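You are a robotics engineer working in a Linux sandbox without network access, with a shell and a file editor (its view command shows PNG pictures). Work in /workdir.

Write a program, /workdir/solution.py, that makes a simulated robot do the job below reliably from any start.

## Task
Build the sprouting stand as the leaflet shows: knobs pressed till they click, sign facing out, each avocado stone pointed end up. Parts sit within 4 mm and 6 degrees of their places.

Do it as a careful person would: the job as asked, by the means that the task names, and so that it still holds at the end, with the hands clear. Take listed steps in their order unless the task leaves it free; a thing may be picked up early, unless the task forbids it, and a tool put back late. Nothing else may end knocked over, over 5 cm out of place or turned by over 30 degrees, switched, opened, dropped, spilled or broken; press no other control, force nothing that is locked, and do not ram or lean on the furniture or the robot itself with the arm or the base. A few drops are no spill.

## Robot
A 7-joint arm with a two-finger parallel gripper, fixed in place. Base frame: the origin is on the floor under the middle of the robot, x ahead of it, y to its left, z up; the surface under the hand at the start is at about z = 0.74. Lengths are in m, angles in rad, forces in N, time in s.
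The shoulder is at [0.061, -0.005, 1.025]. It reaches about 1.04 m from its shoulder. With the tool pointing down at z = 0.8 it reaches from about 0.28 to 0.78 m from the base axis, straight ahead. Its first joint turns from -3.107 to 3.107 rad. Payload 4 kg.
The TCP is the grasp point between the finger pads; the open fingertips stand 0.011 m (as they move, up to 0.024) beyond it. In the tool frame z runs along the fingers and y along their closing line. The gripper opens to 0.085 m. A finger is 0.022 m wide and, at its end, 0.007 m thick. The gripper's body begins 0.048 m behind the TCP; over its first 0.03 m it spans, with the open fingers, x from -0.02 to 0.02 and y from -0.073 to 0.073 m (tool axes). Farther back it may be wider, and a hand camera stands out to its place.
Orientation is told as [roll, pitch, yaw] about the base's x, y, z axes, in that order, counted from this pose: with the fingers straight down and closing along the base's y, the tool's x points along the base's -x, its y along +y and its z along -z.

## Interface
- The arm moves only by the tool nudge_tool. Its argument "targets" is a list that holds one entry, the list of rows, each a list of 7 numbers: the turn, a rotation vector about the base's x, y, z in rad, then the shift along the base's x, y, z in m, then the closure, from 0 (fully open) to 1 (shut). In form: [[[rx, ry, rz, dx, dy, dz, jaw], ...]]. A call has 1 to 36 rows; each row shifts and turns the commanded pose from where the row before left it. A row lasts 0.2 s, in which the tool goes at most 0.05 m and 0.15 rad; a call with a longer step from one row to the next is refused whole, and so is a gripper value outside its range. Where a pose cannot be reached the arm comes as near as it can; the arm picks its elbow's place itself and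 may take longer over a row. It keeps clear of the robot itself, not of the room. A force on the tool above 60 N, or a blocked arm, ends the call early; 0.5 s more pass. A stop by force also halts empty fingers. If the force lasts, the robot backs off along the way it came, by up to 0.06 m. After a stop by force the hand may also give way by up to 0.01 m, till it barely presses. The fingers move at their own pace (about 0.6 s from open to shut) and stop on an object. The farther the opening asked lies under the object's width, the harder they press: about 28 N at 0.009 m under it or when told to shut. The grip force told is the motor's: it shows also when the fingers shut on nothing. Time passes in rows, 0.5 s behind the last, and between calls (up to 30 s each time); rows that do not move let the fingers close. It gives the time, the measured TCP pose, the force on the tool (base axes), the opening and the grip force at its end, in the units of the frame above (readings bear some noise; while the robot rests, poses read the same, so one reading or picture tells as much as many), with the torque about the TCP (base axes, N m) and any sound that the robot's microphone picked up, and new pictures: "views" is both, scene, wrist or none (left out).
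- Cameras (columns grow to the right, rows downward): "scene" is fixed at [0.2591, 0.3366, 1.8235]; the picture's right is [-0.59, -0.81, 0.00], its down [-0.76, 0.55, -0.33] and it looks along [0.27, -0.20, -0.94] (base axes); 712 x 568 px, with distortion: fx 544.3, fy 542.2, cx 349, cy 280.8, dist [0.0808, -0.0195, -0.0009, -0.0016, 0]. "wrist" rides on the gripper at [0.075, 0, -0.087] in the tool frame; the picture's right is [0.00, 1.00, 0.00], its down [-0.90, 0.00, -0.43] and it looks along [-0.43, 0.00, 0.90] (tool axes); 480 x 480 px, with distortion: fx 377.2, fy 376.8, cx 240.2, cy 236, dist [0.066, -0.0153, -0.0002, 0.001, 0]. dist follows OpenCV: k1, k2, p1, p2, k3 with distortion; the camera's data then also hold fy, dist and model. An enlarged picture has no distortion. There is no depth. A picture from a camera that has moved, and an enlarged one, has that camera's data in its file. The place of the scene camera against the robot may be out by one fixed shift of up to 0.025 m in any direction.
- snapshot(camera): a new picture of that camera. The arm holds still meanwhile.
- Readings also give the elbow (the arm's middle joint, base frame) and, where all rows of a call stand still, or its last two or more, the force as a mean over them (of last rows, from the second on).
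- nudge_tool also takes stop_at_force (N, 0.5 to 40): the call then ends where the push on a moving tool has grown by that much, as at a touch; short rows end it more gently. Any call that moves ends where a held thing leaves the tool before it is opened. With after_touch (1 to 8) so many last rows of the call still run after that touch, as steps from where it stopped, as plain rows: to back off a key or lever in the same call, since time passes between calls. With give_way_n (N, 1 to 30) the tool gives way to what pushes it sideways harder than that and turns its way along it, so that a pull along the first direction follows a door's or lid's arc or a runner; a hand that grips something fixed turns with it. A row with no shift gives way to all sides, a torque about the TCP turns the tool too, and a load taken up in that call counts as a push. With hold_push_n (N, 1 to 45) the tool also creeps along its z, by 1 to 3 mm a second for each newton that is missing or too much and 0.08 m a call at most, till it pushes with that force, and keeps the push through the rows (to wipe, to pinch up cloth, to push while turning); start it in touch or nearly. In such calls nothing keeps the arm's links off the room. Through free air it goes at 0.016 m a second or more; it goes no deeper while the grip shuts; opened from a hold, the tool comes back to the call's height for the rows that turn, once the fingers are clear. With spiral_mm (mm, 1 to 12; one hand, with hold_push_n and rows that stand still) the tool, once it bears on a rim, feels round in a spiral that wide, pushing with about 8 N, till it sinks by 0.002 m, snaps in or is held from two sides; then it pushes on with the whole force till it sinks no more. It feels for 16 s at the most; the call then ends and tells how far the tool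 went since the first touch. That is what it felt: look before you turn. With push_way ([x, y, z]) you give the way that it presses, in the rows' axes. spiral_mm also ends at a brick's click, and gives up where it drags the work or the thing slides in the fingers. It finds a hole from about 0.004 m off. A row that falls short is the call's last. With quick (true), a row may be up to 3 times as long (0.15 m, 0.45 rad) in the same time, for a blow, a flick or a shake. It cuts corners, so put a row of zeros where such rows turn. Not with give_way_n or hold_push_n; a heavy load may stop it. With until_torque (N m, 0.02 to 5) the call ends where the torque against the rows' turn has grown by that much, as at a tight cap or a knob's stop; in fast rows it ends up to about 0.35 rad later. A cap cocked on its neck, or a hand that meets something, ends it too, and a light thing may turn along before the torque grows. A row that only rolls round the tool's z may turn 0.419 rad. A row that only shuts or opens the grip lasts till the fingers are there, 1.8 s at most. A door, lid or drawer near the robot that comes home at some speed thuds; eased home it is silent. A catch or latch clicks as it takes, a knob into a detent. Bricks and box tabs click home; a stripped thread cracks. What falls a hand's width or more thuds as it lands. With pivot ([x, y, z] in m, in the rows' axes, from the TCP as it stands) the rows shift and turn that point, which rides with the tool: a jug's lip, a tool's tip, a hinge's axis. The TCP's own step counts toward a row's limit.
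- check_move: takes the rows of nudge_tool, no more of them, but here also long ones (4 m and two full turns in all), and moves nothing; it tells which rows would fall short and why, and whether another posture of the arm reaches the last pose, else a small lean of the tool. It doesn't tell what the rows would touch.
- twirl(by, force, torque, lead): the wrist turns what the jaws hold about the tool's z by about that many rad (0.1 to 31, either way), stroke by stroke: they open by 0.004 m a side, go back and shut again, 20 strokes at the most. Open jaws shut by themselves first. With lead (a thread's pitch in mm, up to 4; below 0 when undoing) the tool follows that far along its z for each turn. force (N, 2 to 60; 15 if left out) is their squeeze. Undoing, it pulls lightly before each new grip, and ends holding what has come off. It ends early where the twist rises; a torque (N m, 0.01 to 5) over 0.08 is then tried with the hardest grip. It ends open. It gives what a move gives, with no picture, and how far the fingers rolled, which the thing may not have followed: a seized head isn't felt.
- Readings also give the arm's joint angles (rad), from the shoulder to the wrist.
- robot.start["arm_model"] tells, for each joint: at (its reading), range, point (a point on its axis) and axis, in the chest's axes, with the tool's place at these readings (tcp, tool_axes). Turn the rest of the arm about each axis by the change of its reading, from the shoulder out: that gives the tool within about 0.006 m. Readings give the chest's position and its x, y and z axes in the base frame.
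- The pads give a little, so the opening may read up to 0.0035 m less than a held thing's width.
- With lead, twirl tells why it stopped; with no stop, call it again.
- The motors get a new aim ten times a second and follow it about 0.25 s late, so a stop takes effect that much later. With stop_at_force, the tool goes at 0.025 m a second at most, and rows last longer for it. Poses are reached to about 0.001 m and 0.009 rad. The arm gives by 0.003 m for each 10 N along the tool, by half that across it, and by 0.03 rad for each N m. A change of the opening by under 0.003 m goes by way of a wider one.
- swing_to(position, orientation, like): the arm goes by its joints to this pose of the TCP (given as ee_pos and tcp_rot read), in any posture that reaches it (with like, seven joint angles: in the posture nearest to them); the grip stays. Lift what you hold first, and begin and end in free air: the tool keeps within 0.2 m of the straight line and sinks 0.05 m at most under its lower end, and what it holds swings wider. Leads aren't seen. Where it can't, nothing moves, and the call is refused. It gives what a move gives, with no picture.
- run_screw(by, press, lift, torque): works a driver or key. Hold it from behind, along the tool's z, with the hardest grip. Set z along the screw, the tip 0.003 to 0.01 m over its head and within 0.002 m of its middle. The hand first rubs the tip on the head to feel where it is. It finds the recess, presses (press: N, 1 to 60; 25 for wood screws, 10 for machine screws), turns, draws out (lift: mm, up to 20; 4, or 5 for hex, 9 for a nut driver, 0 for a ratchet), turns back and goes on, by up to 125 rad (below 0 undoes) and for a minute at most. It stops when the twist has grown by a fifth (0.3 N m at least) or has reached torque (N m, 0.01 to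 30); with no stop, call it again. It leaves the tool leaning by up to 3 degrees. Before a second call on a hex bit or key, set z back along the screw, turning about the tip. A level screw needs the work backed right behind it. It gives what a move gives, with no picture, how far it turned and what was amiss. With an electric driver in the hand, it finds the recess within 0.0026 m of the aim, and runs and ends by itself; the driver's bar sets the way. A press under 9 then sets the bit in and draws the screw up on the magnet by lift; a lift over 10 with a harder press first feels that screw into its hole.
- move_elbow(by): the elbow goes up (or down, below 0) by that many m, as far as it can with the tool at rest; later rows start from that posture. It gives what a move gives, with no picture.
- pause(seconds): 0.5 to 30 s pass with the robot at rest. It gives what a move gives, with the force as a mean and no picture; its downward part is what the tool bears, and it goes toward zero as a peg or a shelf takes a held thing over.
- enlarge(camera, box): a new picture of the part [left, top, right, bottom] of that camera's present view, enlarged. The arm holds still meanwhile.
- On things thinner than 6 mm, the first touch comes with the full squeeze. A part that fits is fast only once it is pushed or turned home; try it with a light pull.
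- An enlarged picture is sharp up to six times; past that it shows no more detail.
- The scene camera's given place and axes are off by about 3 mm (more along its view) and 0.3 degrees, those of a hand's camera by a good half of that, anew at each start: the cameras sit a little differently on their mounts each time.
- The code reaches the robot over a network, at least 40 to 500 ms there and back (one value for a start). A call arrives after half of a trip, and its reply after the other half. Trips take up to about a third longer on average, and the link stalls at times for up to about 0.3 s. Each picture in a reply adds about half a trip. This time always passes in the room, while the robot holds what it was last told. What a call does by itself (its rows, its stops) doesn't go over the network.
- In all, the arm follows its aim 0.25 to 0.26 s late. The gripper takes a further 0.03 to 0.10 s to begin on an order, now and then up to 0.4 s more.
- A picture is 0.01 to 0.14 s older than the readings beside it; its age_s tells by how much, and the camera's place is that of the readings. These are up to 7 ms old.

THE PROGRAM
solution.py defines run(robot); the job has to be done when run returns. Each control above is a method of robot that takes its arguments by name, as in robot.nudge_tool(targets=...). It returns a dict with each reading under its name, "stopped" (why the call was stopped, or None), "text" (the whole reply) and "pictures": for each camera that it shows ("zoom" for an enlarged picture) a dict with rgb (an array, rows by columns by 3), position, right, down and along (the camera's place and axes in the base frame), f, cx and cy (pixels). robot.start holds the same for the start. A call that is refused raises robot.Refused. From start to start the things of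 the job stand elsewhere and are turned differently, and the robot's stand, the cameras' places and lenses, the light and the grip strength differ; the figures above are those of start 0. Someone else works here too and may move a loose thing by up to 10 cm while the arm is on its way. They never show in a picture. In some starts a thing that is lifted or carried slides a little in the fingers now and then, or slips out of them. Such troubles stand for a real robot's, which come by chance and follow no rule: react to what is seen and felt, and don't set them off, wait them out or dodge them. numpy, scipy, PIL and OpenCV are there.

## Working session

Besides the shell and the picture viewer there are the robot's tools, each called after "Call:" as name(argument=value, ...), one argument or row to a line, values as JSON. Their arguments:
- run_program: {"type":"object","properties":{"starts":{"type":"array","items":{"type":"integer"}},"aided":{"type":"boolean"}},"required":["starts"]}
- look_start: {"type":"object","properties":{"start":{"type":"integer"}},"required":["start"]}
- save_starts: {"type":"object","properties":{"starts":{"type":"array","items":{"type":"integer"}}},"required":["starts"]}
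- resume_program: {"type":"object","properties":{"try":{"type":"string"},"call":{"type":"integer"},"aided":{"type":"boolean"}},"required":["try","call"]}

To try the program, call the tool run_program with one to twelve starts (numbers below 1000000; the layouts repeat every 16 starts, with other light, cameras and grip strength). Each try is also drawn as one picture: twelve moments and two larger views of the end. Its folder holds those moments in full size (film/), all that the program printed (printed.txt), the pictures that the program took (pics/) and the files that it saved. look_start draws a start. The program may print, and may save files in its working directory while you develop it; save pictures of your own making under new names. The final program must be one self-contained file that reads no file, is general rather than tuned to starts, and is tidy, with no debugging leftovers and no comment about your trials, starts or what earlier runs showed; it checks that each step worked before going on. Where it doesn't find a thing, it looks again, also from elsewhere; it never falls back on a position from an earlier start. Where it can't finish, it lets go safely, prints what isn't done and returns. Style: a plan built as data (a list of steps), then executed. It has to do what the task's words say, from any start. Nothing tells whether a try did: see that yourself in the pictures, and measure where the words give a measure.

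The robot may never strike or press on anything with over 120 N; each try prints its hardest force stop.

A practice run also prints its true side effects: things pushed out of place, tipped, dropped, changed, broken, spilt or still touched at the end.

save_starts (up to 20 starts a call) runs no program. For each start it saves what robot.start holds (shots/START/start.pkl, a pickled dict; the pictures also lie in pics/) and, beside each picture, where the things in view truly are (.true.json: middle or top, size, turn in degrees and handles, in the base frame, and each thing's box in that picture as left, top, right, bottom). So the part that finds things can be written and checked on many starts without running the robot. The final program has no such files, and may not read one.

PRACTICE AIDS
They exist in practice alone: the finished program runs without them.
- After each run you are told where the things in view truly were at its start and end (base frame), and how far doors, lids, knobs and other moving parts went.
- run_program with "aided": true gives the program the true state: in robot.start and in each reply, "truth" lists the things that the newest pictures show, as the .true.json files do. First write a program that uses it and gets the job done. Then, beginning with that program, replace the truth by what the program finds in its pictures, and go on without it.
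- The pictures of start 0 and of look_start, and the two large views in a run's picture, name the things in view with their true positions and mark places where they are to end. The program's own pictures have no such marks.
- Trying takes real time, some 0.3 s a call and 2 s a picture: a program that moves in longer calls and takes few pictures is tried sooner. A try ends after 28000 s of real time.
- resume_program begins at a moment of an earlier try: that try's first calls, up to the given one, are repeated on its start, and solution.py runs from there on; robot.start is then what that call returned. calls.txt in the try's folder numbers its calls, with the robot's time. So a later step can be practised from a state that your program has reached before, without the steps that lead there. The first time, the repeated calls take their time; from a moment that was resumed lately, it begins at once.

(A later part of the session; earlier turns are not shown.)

View /workdir/dev/q27.png

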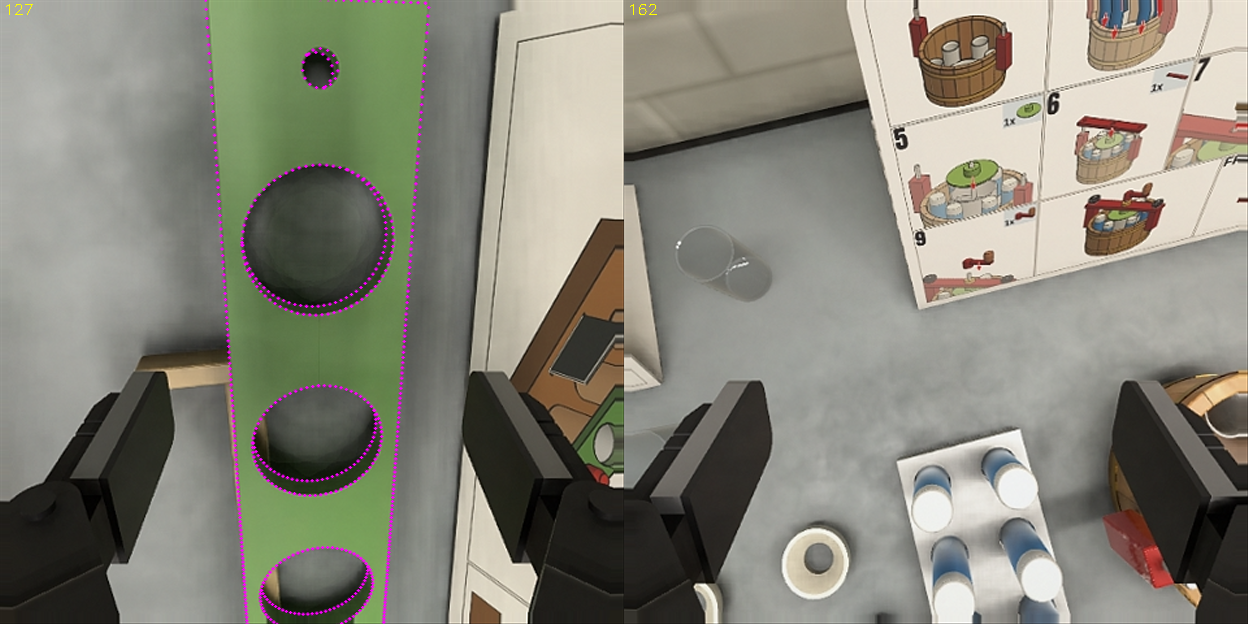

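Call:
run_program(
  starts=[123,112,105,127,128,129,130,131,132,133,134,135],
  aided=true,
)

```text
start 123: the program ran to its end; ended at 725 s after 428 calls; force stops 0; side effects: none; picture: runs/030_start123/film.png
truly, at the start (base frame, m): slotted oak base middle [0.429, 0.197, 0.755], turned -16.0 degrees; end board middle [0.47, 0.581, 0.79], turned 23.0 degrees; end board middle [0.516, 0.601, 0.79], turned 23.0 degrees; chalk sign middle [0.422, 0.56, 0.774], turned -67.0 degrees; holed deck middle [0.68, 0.241, 0.758], turned -85.0 degrees; clear beaker middle [0.874, -0.087, 0.786], turned 74.0 degrees; sprouting collar middle [0.481, -0.042, 0.75], turned -98.0 degrees; avocado stone middle [0.341, 0.389, 0.763], turned 57.0 degrees; clear beaker middle [0.635, 0.036, 0.786], turned -81.0 degrees; sprouting collar middle [0.606, -0.101, 0.75], turned -58.0 degrees; avocado stone middle [0.6, 0.421, 0.767], turned -92.0 degrees; clear beaker middle [0.57, 0.04, 0.786], turned 87.0 degrees; sprouting collar middle [0.716, -0.04, 0.75], turned -57.0 degrees; avocado stone middle [0.698, 0.548, 0.763], turned -47.0 degrees; wooden knob middle [0.404, 0.009, 0.75], turned -174.0 degrees; wooden knob middle [0.452, 0.043, 0.75], turned 156.0 degrees
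truly, at the end (base frame, m): slotted oak base middle [0.429, 0.197, 0.755], turned -16.0 degrees; end board middle [0.315, 0.237, 0.797], turned -16.0 degrees; end board middle [0.546, 0.172, 0.797], turned -15.0 degrees; chalk sign middle [0.418, 0.157, 0.781], turned -15.0 degrees; holed deck middle [0.432, 0.205, 0.826], turned 164.0 degrees; clear beaker middle [0.501, 0.186, 0.816], turned 59.0 degrees; sprouting collar middle [0.501, 0.187, 0.864], turned -39.0 degrees; avocado stone middle [0.433, 0.205, 0.881], turned 86.0 degrees; clear beaker middle [0.433, 0.205, 0.816], turned -52.0 degrees; sprouting collar middle [0.362, 0.225, 0.864], turned -164.0 degrees; avocado stone middle [0.362, 0.225, 0.881], turned -3.0 degrees; clear beaker middle [0.362, 0.225, 0.816], turned 176.0 degrees; sprouting collar middle [0.433, 0.205, 0.864], turned 48.0 degrees; avocado stone middle [0.501, 0.187, 0.881], turned -17.0 degrees; wooden knob middle [0.546, 0.172, 0.841], turned 170.0 degrees; wooden knob middle [0.315, 0.237, 0.841], turned -130.0 degrees
The stand is built. 220 MB

start 112: the program ran to its end; ended at 682 s after 403 calls; force stops 0; side effects: none; picture: runs/030_start112/film.png
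truly, at the start (base frame, m): slotted oak base middle [0.396, 0.079, 0.755], turned -1.0 degrees; end board middle [0.606, 0.478, 0.79], turned 0.0 degrees; end board middle [0.656, 0.478, 0.79], turned 0.0 degrees; chalk sign middle [0.554, 0.478, 0.774], turned -90.0 degrees; holed deck middle [0.611, 0.192, 0.751], turned -86.0 degrees; clear beaker middle [0.475, -0.039, 0.786], turned -83.0 degrees; sprouting collar middle [0.554, -0.099, 0.75], turned -90.0 degrees; avocado stone middle [0.5, 0.378, 0.767], turned -92.0 degrees; clear beaker middle [0.571, -0.029, 0.786], turned -94.0 degrees; sprouting collar middle [0.651, -0.145, 0.75], turned -63.0 degrees; avocado stone middle [0.566, 0.376, 0.767], turned -92.0 degrees; clear beaker middle [0.7, -0.039, 0.786], turned 88.0 degrees; sprouting collar middle [0.78, -0.144, 0.75], turned 32.0 degrees; avocado stone middle [0.715, 0.371, 0.763], turned -7.0 degrees; wooden knob middle [0.338, -0.044, 0.75], turned -61.0 degrees; wooden knob middle [0.478, 0.268, 0.75], turned -72.0 degrees
truly, at the end (base frame, m): slotted oak base middle [0.396, 0.079, 0.755], turned -1.0 degrees; end board middle [0.276, 0.09, 0.797], turned 179.0 degrees; end board middle [0.516, 0.084, 0.797], turned 179.0 degrees; chalk sign middle [0.396, 0.038, 0.781], turned -1.0 degrees; holed deck middle [0.396, 0.088, 0.826], turned -2.0 degrees; clear beaker middle [0.468, 0.086, 0.816], turned -10.0 degrees; sprouting collar middle [0.326, 0.089, 0.864], turned -16.0 degrees; avocado stone middle [0.396, 0.087, 0.881], turned -93.0 degrees; clear beaker middle [0.396, 0.088, 0.816], turned -21.0 degrees; sprouting collar middle [0.396, 0.087, 0.864], turned -64.0 degrees; avocado stone middle [0.326, 0.089, 0.881], turned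 -138.0 degrees; clear beaker middle [0.325, 0.089, 0.816], turned 161.0 degrees; sprouting collar middle [0.469, 0.085, 0.864], turned 0.0 degrees; avocado stone middle [0.469, 0.085, 0.881], turned -98.0 degrees; wooden knob middle [0.516, 0.084, 0.841], turned 87.0 degrees; wooden knob middle [0.276, 0.09, 0.841], turned 32.0 degrees
The stand is built. 221 MB

start 105: the program ran to its end; ended at 806 s after 416 calls; force stops 0; side effects: none; picture: runs/030_start105/film.png
truly, at the start (base frame, m): slotted oak base middle [0.435, 0.128, 0.755], turned -8.0 degrees; end board middle [0.601, 0.487, 0.79], turned 5.0 degrees; end board middle [0.65, 0.491, 0.79], turned 5.0 degrees; chalk sign middle [0.549, 0.482, 0.774], turned -85.0 degrees; holed deck middle [0.706, 0.175, 0.757], turned -84.0 degrees; clear beaker middle [0.318, -0.081, 0.786], turned 179.0 degrees; sprouting collar middle [0.682, -0.08, 0.75], turned 12.0 degrees; avocado stone middle [0.332, 0.362, 0.763], turned 60.0 degrees; clear beaker middle [0.673, -0.166, 0.786], turned 57.0 degrees; sprouting collar middle [0.477, -0.029, 0.75], turned -115.0 degrees; avocado stone middle [0.541, 0.311, 0.767], turned -121.0 degrees; clear beaker middle [0.377, -0.009, 0.786], turned -168.0 degrees; sprouting collar middle [0.875, -0.115, 0.75], turned 115.0 degrees; avocado stone middle [0.725, 0.45, 0.763], turned -82.0 degrees; wooden knob middle [0.607, -0.073, 0.75], turned -37.0 degrees; wooden knob middle [0.375, -0.065, 0.75], turned 0.0 degrees
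truly, at the end (base frame, m): slotted oak base middle [0.435, 0.128, 0.755], turned -8.0 degrees; end board middle [0.317, 0.154, 0.797], turned 171.0 degrees; end board middle [0.555, 0.119, 0.797], turned -8.0 degrees; chalk sign middle [0.429, 0.088, 0.781], turned -8.0 degrees; holed deck middle [0.435, 0.136, 0.826], turned -8.0 degrees; clear beaker middle [0.506, 0.126, 0.816], turned -145.0 degrees; sprouting collar middle [0.438, 0.136, 0.864], turned 65.0 degrees; avocado stone middle [0.438, 0.136, 0.881], turned 82.0 degrees; clear beaker middle [0.437, 0.136, 0.816], turned -176.0 degrees; sprouting collar middle [0.364, 0.145, 0.864], turned 26.0 degrees; avocado stone middle [0.364, 0.145, 0.881], turned -70.0 degrees; clear beaker middle [0.363, 0.146, 0.816], turned -42.0 degrees; sprouting collar middle [0.506, 0.126, 0.864], turned 47.0 degrees; avocado stone middle [0.506, 0.126, 0.881], turned -150.0 degrees; wooden knob middle [0.317, 0.154, 0.841], turned 103.0 degrees; wooden knob middle [0.555, 0.119, 0.841], turned 156.0 degrees
The stand is built. 221 MB

start 127: the program ran to its end; ended at 965 s after 386 calls; force stops 0; side effects: none; picture: runs/030_start127/film.png
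truly, at the start (base frame, m): slotted oak base middle [0.571, 0.227, 0.755], turned -89.0 degrees; end board middle [0.53, 0.542, 0.79], turned 5.0 degrees; end board middle [0.58, 0.546, 0.79], turned 5.0 degrees; chalk sign middle [0.478, 0.538, 0.774], turned -85.0 degrees; holed deck middle [0.685, 0.225, 0.758], turned -90.0 degrees; clear beaker middle [0.324, -0.036, 0.786], turned 89.0 degrees; sprouting collar middle [0.519, -0.032, 0.75], turned 109.0 degrees; avocado stone middle [0.41, 0.375, 0.763], turned 153.0 degrees; clear beaker middle [0.656, 0.018, 0.786], turned 145.0 degrees; sprouting collar middle [0.408, 0.209, 0.75], turned -174.0 degrees; avocado stone middle [0.637, 0.422, 0.767], turned -82.0 degrees; clear beaker middle [0.669, -0.061, 0.786], turned 179.0 degrees; sprouting collar middle [0.738, -0.074, 0.75], turned -79.0 degrees; avocado stone middle [0.778, 0.561, 0.763], turned -179.0 degrees; wooden knob middle [0.459, 0.082, 0.75], turned -152.0 degrees; wooden knob middle [0.482, 0.166, 0.75], turned 72.0 degrees
truly, at the end (base frame, m): slotted oak base middle [0.571, 0.227, 0.755], turned -89.0 degrees; end board middle [0.577, 0.345, 0.797], turned 91.0 degrees; end board middle [0.582, 0.107, 0.797], turned 91.0 degrees; chalk sign middle [0.531, 0.227, 0.781], turned -89.0 degrees; holed deck middle [0.589, 0.29, 0.806], turned 90.0 degrees; clear beaker middle [0.324, -0.036, 0.786], turned 89.0 degrees; sprouting collar middle [0.519, -0.032, 0.75], turned 109.0 degrees; avocado stone middle [0.41, 0.375, 0.763], turned 153.0 degrees; clear beaker middle [0.656, 0.018, 0.786], turned 145.0 degrees; sprouting collar middle [0.408, 0.209, 0.75], turned -174.0 degrees; avocado stone middle [0.637, 0.422, 0.767],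 turned -82.0 degrees; clear beaker middle [0.669, -0.061, 0.786], turned 179.0 degrees; sprouting collar middle [0.738, -0.074, 0.75], turned -79.0 degrees; avocado stone middle [0.778, 0.561, 0.763], turned -179.0 degrees; wooden knob middle [0.459, 0.082, 0.75], turned -152.0 degrees; wooden knob middle [0.482, 0.166, 0.75], turned 72.0 degrees
Not done: deck, left knob, right knob, middle beaker, left beaker, right beaker, middle collar, left collar, right collar, middle stone, left stone, right stone 254 MB

start 128: the program ran to its end; ended at 691 s after 411 calls; force stops 0; side effects: none; picture: runs/030_start128/film.png
truly, at the start (base frame, m): slotted oak base middle [0.396, 0.079, 0.755], turned -1.0 degrees; end board middle [0.606, 0.478, 0.79], turned 0.0 degrees; end board middle [0.656, 0.478, 0.79], turned 0.0 degrees; chalk sign middle [0.554, 0.478, 0.774], turned -90.0 degrees; holed deck middle [0.611, 0.192, 0.751], turned -86.0 degrees; clear beaker middle [0.475, -0.039, 0.786], turned -83.0 degrees; sprouting collar middle [0.554, -0.099, 0.75], turned -90.0 degrees; avocado stone middle [0.5, 0.378, 0.767], turned -92.0 degrees; clear beaker middle [0.571, -0.029, 0.786], turned -94.0 degrees; sprouting collar middle [0.651, -0.145, 0.75], turned -63.0 degrees; avocado stone middle [0.566, 0.376, 0.767], turned -92.0 degrees; clear beaker middle [0.7, -0.039, 0.786], turned 88.0 degrees; sprouting collar middle [0.78, -0.144, 0.75], turned 32.0 degrees; avocado stone middle [0.715, 0.371, 0.763], turned -7.0 degrees; wooden knob middle [0.338, -0.044, 0.75], turned -61.0 degrees; wooden knob middle [0.478, 0.268, 0.75], turned -72.0 degrees
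truly, at the end (base frame, m): slotted oak base middle [0.396, 0.08, 0.755], turned -1.0 degrees; end board middle [0.276, 0.091, 0.797], turned 179.0 degrees; end board middle [0.516, 0.085, 0.797], turned 178.0 degrees; chalk sign middle [0.395, 0.039, 0.781], turned -2.0 degrees; holed deck middle [0.396, 0.088, 0.826], turned -2.0 degrees; clear beaker middle [0.397, 0.088, 0.816], turned -25.0 degrees; sprouting collar middle [0.324, 0.091, 0.864], turned -17.0 degrees; avocado stone middle [0.397, 0.087, 0.881], turned -79.0 degrees; clear beaker middle [0.324, 0.091, 0.816], turned -20.0 degrees; sprouting collar middle [0.397, 0.087, 0.864], turned -64.0 degrees; avocado stone middle [0.324, 0.091, 0.881], turned -123.0 degrees; clear beaker middle [0.468, 0.087, 0.816], turned 161.0 degrees; sprouting collar middle [0.467, 0.086, 0.864], turned 29.0 degrees; avocado stone middle [0.467, 0.086, 0.881], turned -99.0 degrees; wooden knob middle [0.516, 0.085, 0.841], turned 72.0 degrees; wooden knob middle [0.276, 0.091, 0.841], turned 32.0 degrees
The stand is built. 220 MB

start 129: the program ran to its end; ended at 820 s after 396 calls; force stops 0; side effects: none; picture: runs/030_start129/film.png
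truly, at the start (base frame, m): slotted oak base middle [0.467, 0.156, 0.755], turned -167.0 degrees; end board middle [0.608, 0.428, 0.79], turned -2.0 degrees; end board middle [0.658, 0.426, 0.79], turned -2.0 degrees; chalk sign middle [0.556, 0.429, 0.774], turned -92.0 degrees; holed deck middle [0.735, 0.128, 0.758], turned -89.0 degrees; clear beaker middle [0.384, -0.034, 0.786], turned 111.0 degrees; sprouting collar middle [0.592, -0.139, 0.75], turned -88.0 degrees; avocado stone middle [0.47, 0.306, 0.763], turned -53.0 degrees; clear beaker middle [0.599, -0.031, 0.786], turned -57.0 degrees; sprouting collar middle [0.741, -0.199, 0.75], turned -167.0 degrees; avocado stone middle [0.629, 0.321, 0.767], turned -86.0 degrees; clear beaker middle [0.702, -0.084, 0.786], turned 14.0 degrees; sprouting collar middle [0.884, -0.178, 0.75], turned -32.0 degrees; avocado stone middle [0.747, 0.392, 0.763], turned -84.0 degrees; wooden knob middle [0.508, -0.017, 0.75], turned 116.0 degrees; wooden knob middle [0.451, 0.013, 0.75], turned -98.0 degrees
truly, at the end (base frame, m): slotted oak base middle [0.467, 0.156, 0.755], turned -167.0 degrees; end board middle [0.586, 0.175, 0.797], turned 13.0 degrees; chalk sign middle [0.457, 0.195, 0.781], turned -167.0 degrees; holed deck middle [0.468, 0.147, 0.826], turned 13.0 degrees; clear beaker middle [0.397, 0.131, 0.816], turned -71.0 degrees; sprouting collar middle [0.47, 0.147, 0.864], turned 166.0 degrees; avocado stone middle [0.47, 0.147, 0.881], turned 21.0 degrees; clear beaker middle [0.47, 0.147, 0.816], turned 152.0 degrees; sprouting collar middle [0.54, 0.164, 0.864], turned -79.0 degrees; avocado stone middle [0.54, 0.164, 0.881], turned -88.0 degrees; clear beaker middle [0.539, 0.163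, 0.816], turned -168.0 degrees; sprouting collar middle [0.396, 0.131, 0.864], turned -64.0 degrees; avocado stone middle [0.396, 0.131, 0.881], turned -11.0 degrees; wooden knob middle [0.586, 0.175, 0.841], turned -65.0 degrees; wooden knob middle [0.351, 0.12, 0.841], turned -11.0 degrees; stone rack middle [0.629, 0.321, 0.746], turned -86.0 degrees
The stand is built. 225 MB

start 130: the program ran to its end; ended at 941 s after 482 calls; force stops 0; side effects: none; picture: runs/030_start130/film.png
truly, at the start (base frame, m): slotted oak base middle [0.553, 0.292, 0.755], turned -92.0 degrees; end board middle [0.459, 0.61, 0.79], turned -33.0 degrees; end board middle [0.501, 0.583, 0.79], turned -33.0 degrees; chalk sign middle [0.415, 0.639, 0.774], turned -123.0 degrees; holed deck middle [0.677, 0.287, 0.758], turned -95.0 degrees; clear beaker middle [0.329, 0.155, 0.786], turned 172.0 degrees; sprouting collar middle [0.404, 0.273, 0.75], turned -6.0 degrees; avocado stone middle [0.394, 0.46, 0.763], turned 6.0 degrees; clear beaker middle [0.708, 0.082, 0.786], turned -72.0 degrees; sprouting collar middle [0.604, 0.066, 0.75], turned -13.0 degrees; avocado stone middle [0.57, 0.48, 0.767], turned -90.0 degrees; clear beaker middle [0.437, 0.068, 0.786], turned 130.0 degrees; sprouting collar middle [0.598, -0.029, 0.75], turned 75.0 degrees; avocado stone middle [0.699, 0.597, 0.763], turned -2.0 degrees; wooden knob middle [0.42, 0.394, 0.75], turned -136.0 degrees; wooden knob middle [0.513, 0.07, 0.75], turned -174.0 degrees
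truly, at the end (base frame, m): slotted oak base middle [0.553, 0.292, 0.755], turned -92.0 degrees; end board middle [0.557, 0.171, 0.797], turned -92.0 degrees; end board middle [0.566, 0.411, 0.797], turned -92.0 degrees; chalk sign middle [0.512, 0.292, 0.781], turned -92.0 degrees; holed deck middle [0.562, 0.29, 0.826], turned -92.0 degrees; clear beaker middle [0.564, 0.363, 0.816], turned 0.0 degrees; sprouting collar middle [0.56, 0.22, 0.864], turned 158.0 degrees; avocado stone middle [0.561, 0.291, 0.881], turned -160.0 degrees; clear beaker middle [0.56, 0.219, 0.816], turned 167.0 degrees; sprouting collar middle [0.564, 0.364, 0.864], turned -180.0 degrees; avocado stone middle [0.564, 0.364, 0.881], turned 88.0 degrees; clear beaker middle [0.562, 0.291, 0.816], turned -7.0 degrees; sprouting collar middle [0.561, 0.291, 0.864], turned -152.0 degrees; avocado stone middle [0.56, 0.22, 0.881], turned -93.0 degrees; wooden knob middle [0.566, 0.411, 0.841], turned 42.0 degrees; wooden knob middle [0.557, 0.171, 0.841], turned 4.0 degrees
The stand is built. 220 MB

start 131: the program ran to its end; ended at 721 s after 383 calls; force stops 0; side effects: none; picture: runs/030_start131/film.png
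truly, at the start (base frame, m): slotted oak base middle [0.49, 0.185, 0.755], turned -135.0 degrees; end board middle [0.561, 0.52, 0.79], turned 1.0 degrees; end board middle [0.611, 0.521, 0.79], turned 1.0 degrees; chalk sign middle [0.509, 0.519, 0.774], turned -89.0 degrees; holed deck middle [0.701, 0.109, 0.758], turned -96.0 degrees; clear beaker middle [0.62, -0.098, 0.786], turned 153.0 degrees; sprouting collar middle [0.539, -0.064, 0.75], turned 157.0 degrees; avocado stone middle [0.33, 0.368, 0.763], turned 8.0 degrees; clear beaker middle [0.808, -0.187, 0.786], turned -37.0 degrees; sprouting collar middle [0.337, -0.023, 0.75], turned -2.0 degrees; avocado stone middle [0.639, 0.403, 0.767], turned -77.0 degrees; clear beaker middle [0.768, -0.069, 0.786], turned 87.0 degrees; sprouting collar middle [0.685, -0.172, 0.75], turned -88.0 degrees; avocado stone middle [0.693, 0.542, 0.763], turned -44.0 degrees; wooden knob middle [0.3, 0.095, 0.75], turned 98.0 degrees; wooden knob middle [0.431, -0.003, 0.75], turned 55.0 degrees
truly, at the end (base frame, m): slotted oak base middle [0.49, 0.185, 0.755], turned -135.0 degrees; end board middle [0.579, 0.265, 0.797], turned 45.0 degrees; end board middle [0.411, 0.094, 0.797], turned -134.0 degrees; chalk sign middle [0.461, 0.215, 0.781], turned -135.0 degrees; holed deck middle [0.494, 0.18, 0.826], turned 46.0 degrees; clear beaker middle [0.494, 0.18, 0.816], turned -56.0 degrees; sprouting collar middle [0.544, 0.232, 0.864], turned -37.0 degrees; avocado stone middle [0.494, 0.181, 0.881], turned 84.0 degrees; clear beaker middle [0.445, 0.129, 0.816], turned 65.0 degrees; sprouting collar middle [0.445, 0.129, 0.864], turned 44.0 degrees; avocado stone middle [0.544, 0.232, 0.881], turned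 -32.0 degrees; clear beaker middle [0.543, 0.231, 0.816], turned 147.0 degrees; sprouting collar middle [0.494, 0.181, 0.864], turned -123.0 degrees; avocado stone middle [0.445, 0.129, 0.881], turned 16.0 degrees; wooden knob middle [0.579, 0.265, 0.841], turned 101.0 degrees; stone rack middle [0.639, 0.403, 0.746], turned -77.0 degrees
The stand is built. 216 MB

start 132: the program ran to its end; ended at 1073 s after 542 calls; force stops 0; side effects: none; picture: runs/030_start132/film.png
truly, at the start (base frame, m): slotted oak base middle [0.415, 0.165, 0.755], turned -60.0 degrees; end board middle [0.558, 0.523, 0.79], turned 14.0 degrees; end board middle [0.607, 0.535, 0.79], turned 14.0 degrees; chalk sign middle [0.508, 0.51, 0.774], turned -76.0 degrees; holed deck middle [0.685, 0.175, 0.758], turned -90.0 degrees; clear beaker middle [0.533, -0.096, 0.786], turned 142.0 degrees; sprouting collar middle [0.9, -0.074, 0.75], turned 103.0 degrees; avocado stone middle [0.467, 0.38, 0.767], turned -93.0 degrees; clear beaker middle [0.619, -0.016, 0.786], turned -55.0 degrees; sprouting collar middle [0.715, -0.044, 0.75], turned 94.0 degrees; avocado stone middle [0.533, 0.376, 0.767], turned -93.0 degrees; clear beaker middle [0.74, -0.214, 0.786], turned 87.0 degrees; sprouting collar middle [0.578, 0.117, 0.75], turned 93.0 degrees; avocado stone middle [0.669, 0.387, 0.763], turned 46.0 degrees; wooden knob middle [0.319, -0.068, 0.75], turned -135.0 degrees; wooden knob middle [0.535, -0.017, 0.75], turned 5.0 degrees
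truly, at the end (base frame, m): slotted oak base middle [0.415, 0.165, 0.755], turned -60.0 degrees; end board middle [0.362, 0.273, 0.797], turned 120.0 degrees; end board middle [0.481, 0.064, 0.797], turned -60.0 degrees; chalk sign middle [0.38, 0.145, 0.781], turned -60.0 degrees; holed deck middle [0.422, 0.168, 0.826], turned 120.0 degrees; clear beaker middle [0.422, 0.168, 0.816], turned -23.0 degrees; sprouting collar middle [0.458, 0.106, 0.864], turned 59.0 degrees; avocado stone middle [0.423, 0.168, 0.881], turned -108.0 degrees; clear beaker middle [0.386, 0.231, 0.816], turned 129.0 degrees; sprouting collar middle [0.423, 0.168, 0.864], turned -19.0 degrees; avocado stone middle [0.386, 0.231, 0.881], turned -4.0 degrees; clear beaker middle [0.458, 0.106, 0.816], turned 57.0 degrees; sprouting collar middle [0.386, 0.232, 0.864], turned -57.0 degrees; avocado stone middle [0.458, 0.106, 0.881], turned 30.0 degrees; wooden knob middle [0.481, 0.064, 0.841], turned -148.0 degrees; wooden knob middle [0.362, 0.273, 0.841], turned 124.0 degrees
The stand is built. 218 MB

start 133: the program ran to its end; ended at 685 s after 387 calls; force stops 0; side effects: none; picture: runs/030_start133/film.png
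truly, at the start (base frame, m): slotted oak base middle [0.469, 0.234, 0.755], turned -165.0 degrees; end board middle [0.566, 0.537, 0.79], turned -21.0 degrees; end board middle [0.612, 0.518, 0.79], turned -21.0 degrees; chalk sign middle [0.518, 0.556, 0.774], turned -111.0 degrees; holed deck middle [0.694, 0.192, 0.758], turned -92.0 degrees; clear beaker middle [0.548, 0.008, 0.786], turned 66.0 degrees; sprouting collar middle [0.536, -0.081, 0.75], turned -11.0 degrees; avocado stone middle [0.482, 0.412, 0.767], turned -89.0 degrees; clear beaker middle [0.379, 0.062, 0.786], turned -3.0 degrees; sprouting collar middle [0.645, -0.03, 0.75], turned -24.0 degrees; avocado stone middle [0.548, 0.413, 0.767], turned -89.0 degrees; clear beaker middle [0.495, 0.077, 0.786], turned 95.0 degrees; sprouting collar middle [0.724, -0.148, 0.75], turned 114.0 degrees; avocado stone middle [0.708, 0.45, 0.763], turned -171.0 degrees; wooden knob middle [0.46, 0.005, 0.75], turned 89.0 degrees; wooden knob middle [0.381, -0.113, 0.75], turned -178.0 degrees
truly, at the end (base frame, m): slotted oak base middle [0.469, 0.234, 0.755], turned -165.0 degrees; end board middle [0.587, 0.257, 0.797], turned -165.0 degrees; end board middle [0.355, 0.195, 0.797], turned 15.0 degrees; chalk sign middle [0.458, 0.273, 0.781], turned -165.0 degrees; holed deck middle [0.471, 0.226, 0.826], turned 15.0 degrees; clear beaker middle [0.471, 0.227, 0.816], turned -84.0 degrees; sprouting collar middle [0.541, 0.244, 0.864], turned 122.0 degrees; avocado stone middle [0.471, 0.227, 0.881], turned 46.0 degrees; clear beaker middle [0.401, 0.209, 0.816], turned 72.0 degrees; sprouting collar middle [0.402, 0.209, 0.864], turned 126.0 degrees; avocado stone middle [0.541, 0.244, 0.881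], turned -45.0 degrees; clear beaker middle [0.54, 0.244, 0.816], turned 170.0 degrees; sprouting collar middle [0.471, 0.227, 0.864], turned -97.0 degrees; avocado stone middle [0.402, 0.209, 0.881], turned -97.0 degrees; wooden knob middle [0.587, 0.257, 0.841], turned 179.0 degrees; wooden knob middle [0.355, 0.195, 0.841], turned 122.0 degrees
The stand is built. 219 MB

start 134: the program ran to its end; ended at 854 s after 480 calls; force stops 0; side effects: none; picture: runs/030_start134/film.png
truly, at the start (base frame, m): slotted oak base middle [0.392, 0.225, 0.755], turned -171.0 degrees; end board middle [0.445, 0.52, 0.79], turned 25.0 degrees; end board middle [0.49, 0.541, 0.79], turned 25.0 degrees; chalk sign middle [0.398, 0.498, 0.774], turned -65.0 degrees; holed deck middle [0.685, 0.156, 0.758], turned -87.0 degrees; clear beaker middle [0.761, -0.199, 0.786], turned -164.0 degrees; sprouting collar middle [0.516, -0.097, 0.75], turned -163.0 degrees; avocado stone middle [0.489, 0.393, 0.767], turned -88.0 degrees; clear beaker middle [0.68, -0.172, 0.786], turned -171.0 degrees; sprouting collar middle [0.388, 0.096, 0.75], turned -104.0 degrees; avocado stone middle [0.555, 0.395, 0.767], turned -88.0 degrees; clear beaker middle [0.67, -0.07, 0.786], turned -101.0 degrees; sprouting collar middle [0.748, -0.109, 0.75], turned 0.0 degrees; avocado stone middle [0.706, 0.392, 0.763], turned -13.0 degrees; wooden knob middle [0.605, -0.002, 0.75], turned 179.0 degrees; wooden knob middle [0.569, 0.254, 0.75], turned -7.0 degrees
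truly, at the end (base frame, m): slotted oak base middle [0.392, 0.224, 0.755], turned -171.0 degrees; end board middle [0.512, 0.234, 0.797], turned 9.0 degrees; end board middle [0.274, 0.198, 0.797], turned 9.0 degrees; chalk sign middle [0.385, 0.265, 0.781], turned -171.0 degrees; holed deck middle [0.393, 0.216, 0.826], turned 9.0 degrees; clear beaker middle [0.322, 0.205, 0.816], turned 130.0 degrees; sprouting collar middle [0.464, 0.227, 0.864], turned -67.0 degrees; avocado stone middle [0.393, 0.216, 0.881], turned 86.0 degrees; clear beaker middle [0.393, 0.216, 0.816], turned 17.0 degrees; sprouting collar middle [0.321, 0.206, 0.864], turned -110.0 degrees; avocado stone middle [0.464, 0.227, 0.881], turned 25.0 degrees; clear beaker middle [0.464, 0.227, 0.816], turned 73.0 degrees; sprouting collar middle [0.393, 0.216, 0.864], turned 114.0 degrees; avocado stone middle [0.321, 0.206, 0.881], turned 86.0 degrees; wooden knob middle [0.512, 0.234, 0.841], turned -9.0 degrees; wooden knob middle [0.274, 0.198, 0.841], turned 91.0 degrees
The stand is built. 215 MB

start 135: the program ran to its end; ended at 843 s after 450 calls; force stops 0; side effects: none; picture: runs/030_start135/film.png
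truly, at the start (base frame, m): slotted oak base middle [0.522, 0.295, 0.755], turned -91.0 degrees; end board middle [0.461, 0.606, 0.79], turned -2.0 degrees; end board middle [0.511, 0.605, 0.79], turned -2.0 degrees; chalk sign middle [0.409, 0.608, 0.774], turned -92.0 degrees; holed deck middle [0.709, 0.355, 0.757], turned -92.0 degrees; clear beaker middle [0.366, 0.349, 0.786], turned 163.0 degrees; sprouting collar middle [0.591, -0.033, 0.75], turned -89.0 degrees; avocado stone middle [0.418, 0.479, 0.767], turned -88.0 degrees; clear beaker middle [0.706, 0.05, 0.786], turned -98.0 degrees; sprouting collar middle [0.58, 0.076, 0.75], turned -40.0 degrees; avocado stone middle [0.484, 0.482, 0.767], turned -88.0 degrees; clear beaker middle [0.843, -0.02, 0.786], turned 35.0 degrees; sprouting collar middle [0.462, 0.069, 0.75], turned 4.0 degrees; avocado stone middle [0.656, 0.623, 0.763], turned -50.0 degrees; wooden knob middle [0.42, 0.149, 0.75], turned -6.0 degrees; wooden knob middle [0.376, 0.087, 0.75], turned -93.0 degrees
truly, at the end (base frame, m): slotted oak base middle [0.522, 0.295, 0.755], turned -91.0 degrees; end board middle [0.533, 0.415, 0.797], turned 89.0 degrees; end board middle [0.528, 0.175, 0.797], turned 89.0 degrees; chalk sign middle [0.481, 0.295, 0.781], turned -91.0 degrees; holed deck middle [0.531, 0.295, 0.826], turned 89.0 degrees; clear beaker middle [0.532, 0.368, 0.816], turned -63.0 degrees; sprouting collar middle [0.533, 0.369, 0.864], turned 30.0 degrees; avocado stone middle [0.531, 0.296, 0.881], turned -74.0 degrees; clear beaker middle [0.531, 0.295, 0.816], turned 82.0 degrees; sprouting collar middle [0.531, 0.296, 0.864], turned 163.0 degrees; avocado stone middle [0.533, 0.369, 0.881], turned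 -130.0 degrees; clear beaker middle [0.529, 0.224, 0.816], turned 109.0 degrees; sprouting collar middle [0.529, 0.224, 0.864], turned -164.0 degrees; avocado stone middle [0.529, 0.224, 0.881], turned -143.0 degrees; wooden knob middle [0.533, 0.415, 0.841], turned 157.0 degrees; wooden knob middle [0.528, 0.175, 0.841], turned 160.0 degrees
The stand is built. 222 MB
```

```bash
cd /workdir; cat runs/030_start127/out.txt 2>/dev/null | head -150; ls runs/030_start127
```

```text
[24]    search base 0 0.36@573,226,755t0 5.6s
[40]    support base(571.5,227.0,754.9 y-88.8 t0.0) 0.45
[40]    support base(571.5,227.0,754.9 y-88.8 t0.0) 0.47
[40]    support base(571.5,227.0,754.9 y-88.8 t0.0) 0.50
[40]    support base(571.5,227.0,754.9 y-88.8 t0.0) 0.58
[40]    support base(571.5,227.0,754.9 y-88.8 t0.0) 0.44
[40]    support base(571.5,227.0,754.9 y-88.8 t0.0) 0.50
[40]    support base(571.5,226.9,754.9 y91.2 t0.0) 0.37
[40]    support base(571.5,226.9,754.9 y91.2 t0.0) 0.39
[40]    support base(571.5,226.9,754.9 y91.2 t0.0) 0.34
[40]    support base(571.5,226.9,754.9 y91.2 t0.0) 0.43
[40]    support base(571.5,226.9,754.9 y91.2 t0.0) 0.44
[40]    support base(571.5,226.9,754.9 y91.2 t0.0) 0.44
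[40] find_all [v3 v5 v7..] # True []
[40]    search deck 0 0.41@685,297,758t0 0.10@697,228,747t2 0.07@690,321,757t4 3.8s
[40] examine deck(684.9,297.4,758.3 y90.1 t0.2) True
[45]    support deck(684.6,297.0,758.1 y89.9 t0.3) 0.43
[45]    support deck(684.6,297.0,758.1 y89.9 t0.3) 0.43
[45]    search rack 0 0.43@528,542,748t0 5.1s
[45]    support sign(478.0,538.0,773.9 y-85.0 t0.0) 0.35
[45]    search sign 0 0.29@561,-300,774t0 0.25@479,538,774t0 0.22@954,-201,774t0 0.21@667,-414,774t0 0.20@663,-389,774t0 0.8s
[45] examine sign(478.0,538.0,773.9 y-85.0 t0.0) True
[52]    support sign(478.4,538.1,773.9 y-85.2 t0.0) 0.54
[52]    support sign(478.4,538.1,773.9 y-85.2 t0.0) 0.54
[52]   read_sign sign(478.4,538.1,773.9 y-85.2 t0.0) [v49 v52] -> 0.88  0.0s
[52]    support board(529.8,542.3,789.9 y4.6 t0.0) 0.44
[52]    support board(579.8,546.2,789.9 y5.5 t0.0) 0.49
[52]    search board 0 0.49@580,546,790t0 0.44@530,542,790t0 0.22@496,-406,790t0 0.19@517,-378,790t0 3.3s
[52]    search collar 0 0.53@520,-31,750t0 0.47@407,209,750t0 0.41@738,-74,750t0 0.15@948,-387,750t0 0.13@925,-372,750t0 0.9s
[52]    search stone 0 0.60@637,423,768t0 0.58@410,375,765t0 0.53@777,561,765t0 0.24@570,-418,767t0 0.24@945,411,764t0 0.9s
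[52]    search knob 0 0.58@459,81,750t0 0.56@482,166,750t0 0.30@826,-410,750t0 0.26@594,-341,750t0 0.25@631,-349,750t0 0.5s
[52]    search beaker 0 0.50@655,19,786t0 0.45@324,-36,786t0 0.42@668,-61,786t0 0.15@493,-144,786t0 0.10@672,-20,786t0 1.4s
[52] work_on left end board
[52] pick_up Move(0.3 board(529.8,542.3,789.9 y4.6 t0.0) w55.8 lean10)
[55]    support board(529.3,541.9,789.9 y5.3 t0.0) 0.27
[55]    support board(529.3,541.9,789.9 y5.3 t0.0) 0.27
[55]    support board(530.2,542.1,789.9 y4.6 t0.0) 0.49
[55]    support board(529.3,541.9,789.9 y5.3 t0.0) 0.27
[55]    support board(530.1,543.8,789.9 y4.5 t0.0) 0.34
[55]    support board(529.3,541.9,789.9 y5.3 t0.0) 0.27
[55]   relocate board(529.8,542.3,789.9 y4.6 t0.0) [v55] [] -> True board(530.2,542.1,789.9 y4.6 t0.0) 0.1s
[61] insert left end board [-120.    8.   12.]
[64]   load board(577.4,347.0,835.1 y-88.9 t0.2) shift [-0.9  0.1  0.9] turn [ 0.  -0.2 -0. ] support 0.48
[64]    support base(571.5,226.7,754.9 y-88.8 t0.0) 0.51
[64]   relocate base(571.5,227.0,754.9 y-88.8 t0.0) [v64] [board(577.4,347.0,835.1 y-88.9 t0.2)] -> True base(571.5,226.7,754.9 y-88.8 t0.0) 0.0s
[64]   aim_at left end board [577.  346.8 751.9] v64 -> [577.  346.8 751.9]  0.0s
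[73]    support board(576.7,346.4,795.9 y-88.3 t0.2) 0.38
[73]    support board(576.7,346.4,795.9 y-88.3 t0.2) 0.38
[73]    support board(576.7,346.4,795.9 y-88.3 t0.2) 0.38
[73]   inspect board(576.8,346.6,796.9 y-88.9 t0.2) left end board -> None board(576.7,346.4,795.9 y-88.3 t0.2) 0.0s
[73] work_on right end board
[73] pick_up Move(0.6 board(579.8,546.2,789.9 y5.5 t0.0) w55.8 lean15)
[77]    support board(580.1,546.2,789.9 y4.4 t0.0) 0.54
[77]   relocate board(579.8,546.2,789.9 y5.5 t0.0) [v77] [] -> True board(580.1,546.2,789.9 y4.4 t0.0) 0.0s
[82] insert right end board [120.   8.  12.]
[85]   load board(583.0,106.8,834.5 y-88.6 t0.3) shift [-0.4  0.3  0.2] turn [ 0.1  0.  -0.3] support 0.47
[85]    support base(571.9,225.6,754.9 y-88.8 t0.0) 0.53
[85]   relocate base(571.5,226.7,754.9 y-88.8 t0.0) [v85] [board(583.0,106.8,834.5 y-88.6 t0.3)] -> True base(571.9,225.6,754.9 y-88.8 t0.0) 0.0s
[85]   aim_at right end board [582.3 105.8 751.9] v85 -> [582.3 105.8 751.9]  0.0s
[90]    support board(582.4,106.4,796.5 y-87.9 t0.1) 0.39
[90]    support board(582.4,106.4,796.5 y-87.9 t0.1) 0.39
[90]    support board(582.4,106.4,796.5 y-87.9 t0.1) 0.39
[90]   inspect board(582.3,106.4,796.9 y-88.9 t0.1) right end board -> None board(582.4,106.4,796.5 y-87.9 t0.1) 0.0s
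[90] work_on sign
[90] pick_up Move(0.0 sign(478.4,538.1,773.9 y-85.2 t0.0) w80 lean0)
[94]    support sign(478.2,537.8,773.9 y-84.5 t0.0) 0.53
[94]   relocate sign(478.4,538.1,773.9 y-85.2 t0.0) [v94] [] -> True sign(478.2,537.8,773.9 y-84.5 t0.0) 0.0s
[99] insert sign [  0.  -41.4  12. ]
[103]   load sign(530.4,224.6,818.9 y-89.8 t0.5) shift [-0.1  0.3  0.1] turn [ 0.  -0.3  0.7] support 0.63
[103]    support base(571.5,226.7,754.9 y-88.9 t0.0) 0.60
[103]   relocate base(571.9,225.6,754.9 y-88.8 t0.0) [v103] [sign(530.4,224.6,818.9 y-89.8 t0.5)] -> True base(571.5,226.7,754.9 y-88.9 t0.0) 0.0s
[103]   aim_at sign [530.1 225.9 751.9] v103 -> [530.1 225.9 751.9]  0.0s
[117]    support sign(530.6,226.9,780.7 y-88.8 t0.3) 0.64
[117]    support sign(530.6,226.9,780.7 y-88.8 t0.3) 0.64
[117]    support sign(530.6,226.9,780.7 y-88.8 t0.3) 0.64
[117]   read_sign sign(530.6,226.9,780.7 y-88.8 t0.3) [v112 v117] -> 0.89  0.0s
[117]   inspect sign(530.2,226.4,780.9 y-88.7 t0.1) sign -> None sign(530.6,226.9,780.7 y-88.8 t0.3) 0.3s
[117] work_on deck
[117] pick_up Move(3.6 deck(684.6,297.0,758.1 y89.9 t0.3) w58 lean0r8x0)
[121]    support deck(685.1,296.5,757.3 y89.9 t0.6) 0.47
[121]   relocate deck(684.6,297.0,758.1 y89.9 t0.3) [v121] [] -> True deck(685.1,296.5,757.3 y89.9 t0.6) 0.1s
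[128] insert deck [ 0.  8. 82.]
[134]   load deck(579.9,226.0,867.0 y91.3 t0.6) shift [ 0.3  0.1 -0.8] turn [-0.5  0.1 -0. ] support 0.42
[134]    support base(571.3,226.7,754.9 y-88.9 t0.0) 0.49
[134]   relocate base(571.5,226.7,754.9 y-88.9 t0.0) [v134] [deck(579.9,226.0,867.0 y91.3 t0.6)] -> True base(571.3,226.7,754.9 y-88.9 t0.0) 0.1s
[134]   aim_at deck [579.3 226.8 821.9] v134 -> [579.  226.7 821.9]  0.0s
[139]    support deck(579.0,226.6,825.1 y91.5 t0.4) 0.06
[139]    support deck(579.0,226.6,825.1 y91.5 t0.4) 0.06
[139]    support deck(579.2,227.4,824.9 y91.7 t0.3) 0.08
[139]    support deck(581.0,226.9,825.9 y91.2 t0.5) 0.07
[139]    support deck(577.9,227.1,825.4 y91.4 t0.4) 0.06
[139]    support deck(579.4,229.1,825.3 y91.3 t0.4) 0.07
[139]    support deck(579.1,225.9,824.8 y91.5 t0.5) 0.07
[139]    support deck(579.2,227.4,824.9 y91.7 t0.3) 0.08
[139] deck: the deck is not in its seat
[139] free_hand 
[141] survey [board(576.9,346.8,796.9 y-88.9 t0.0) board(576.9,346.8,805.9 y-88.9 t0.0) board(576.9,346.8,814.9 y-88.9 t0.0)..]
[165] review [v145 v147 v149..]
[165]    support base(571.7,227.0,754.9 y-88.7 t0.0) 0.42
[165]   relocate base(571.3,226.7,754.9 y-88.9 t0.0) [v145 v147 v149..] -> True base(571.7,227.0,754.9 y-88.7 t0.0) 0.4s
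[165]    support rack(527.8,542.1,748.4 y4.7 t0.0) 0.54
[165]    support collar(519.9,-31.5,749.9 y0.0 t0.0) 0.50
[165]    support collar(407.6,209.6,749.9 y0.0 t0.0) 0.56
[165]    support collar(737.6,-73.8,749.9 y-0.0 t0.0) 0.43
[165]    support stone(636.8,422.7,768.0 y-0.0 t0.0) 0.50
[165]    support stone(409.6,375.4,764.7 y0.0 t0.0) 0.61
[165]    support stone(777.3,561.5,764.6 y0.0 t0.0) 0.49
[165]    support knob(458.8,81.7,750.1 y-0.0 t0.0) 0.57
[165]    support knob(482.0,166.7,750.1 y-0.0 t0.0) 0.54
[165]    support beaker(655.4,18.7,785.9 y-0.0 t0.0) 0.49
[165]    support beaker(324.5,-36.5,785.9 y-0.0 t0.0) 0.48
[165]    support beaker(668.3,-60.6,785.9 y-0.0 t0.0) 0.43
[165] find_all [v145 v147 v149..] # False [board(576.9,346.8,796.9 y-88.9 t0.0) board(576.9,346.8,805.9 y-88.9 t0.0) board(576.9,346.8,814.9 y-88.9 t0.0)..]
[165]    support deck(578.8,226.7,826.0 y-88.7 t1.4) 0.11
[165]    support deck(579.5,227.0,836.8 y-88.4 t3.7) 0.09
[165]    support deck(578.8,226.5,848.0 y-88.6 t0.2) 0.09
[165]    search deck 0  1.1s
[165]    search deck 1 0.15@585,216,777t4 0.14@593,354,833t3 0.11@579,280,774t2 0.08@620,313,775t4 0.08@591,375,836t5 5.0s
[165]    search deck 2 0.30@590,220,795t37 0.18@589,292,778t23 0.16@586,285,780t16 0.14@585,217,782t13 0.13@592,279,817t18 13.3s
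[165] examine deck(589.6,220.0,795.5 y-91.5 t37.1) False
[172]    support deck(588.6,218.3,796.9 y-91.3 t37.6) 0.32
[172]    support deck(588.6,218.3,796.9 y-91.3 t37.6) 0.32
[172]    search deck 0  0.3s
[172]    search deck 1 0.11@583,213,776t5 0.05@568,192,774t1 1.2s
[172]    search deck 2 0.15@585,213,782t17 0.15@584,192,780t10 0.14@589,220,794t37 0.12@589,226,799t18 0.12@583,227,784t14 6.9s
[196]    support deck(579.3,227.0,825.7 y-89.0 t0.7) 0.10
[196]    support deck(579.5,227.2,835.4 y-88.7 t1.6) 0.07
[196]    support deck(578.7,226.7,847.0 y-88.8 t2.3) 0.08
[196]    search deck 0  0.9s
[196]    search deck 1 0.18@585,215,776t4 0.12@584,292,776t5 0.10@592,287,831t5 0.07@621,285,774t2 0.06@585,208,834t3 10.4s
[196]    search deck 2 0.28@589,218,796t37 0.18@585,290,793t36 0.17@584,313,798t55 0.14@592,288,817t16 0.14@584,291,783t17 19.5s
[196] work_on deck
[196] deck: a deck is nowhere to be seen
[196] free_hand 
[198] survey [board(576.9,347.1,796.9 y-88.7 t0.0) board(576.9,347.1,805.9 y-88.7 t0.0) board(576.9,347.1,814.9 y-88.7 t0.0)..]
[223] review [v203 v205 v207..]
[223]    support base(571.6,226.7,754.9 y-88.8 t0.0) 0.42
[223]   relocate base(571.7,227.0,754.9 y-88.7 t0.0) [v203 v205 v207..] -> True base(571.6,226.7,754.9 y-88.8 t0.0) 0.5s
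[223]    support rack(527.9,541.8,748.4 y4.7 t0.0) 0.53
[223]    support collar(519.9,-31.5,749.9 y0.0 t0.0) 0.51
[223]    support collar(407.7,209.5,749.9 y0.0 t0.0) 0.53
[223]    support collar(737.7,-73.6,749.9 y-0.0 t0.0) 0.43
[223]    support stone(637.1,422.7,768.0 y0.0 t0.0) 0.46
[223]    support stone(409.7,375.2,764.7 y0.0 t0.0) 0.60
[223]    support stone(777.8,561.2,764.6 y0.0 t0.0) 0.52
[223]    support knob(458.8,81.6,750.1 y0.0 t0.0) 0.59
[223]    support knob(481.9,166.4,750.1 y-0.0 t0.0) 0.55
[223]    support beaker(655.3,18.7,785.9 y0.0 t0.0) 0.51
[223]    support beaker(324.5,-36.4,785.9 y-0.0 t0.0) 0.47
[223]    support beaker(668.2,-60.5,785.9 y-0.0 t0.0) 0.45
calls.txt
film
film.png
log.pkl
out.txt
pics
printed.txt
solution.py
```

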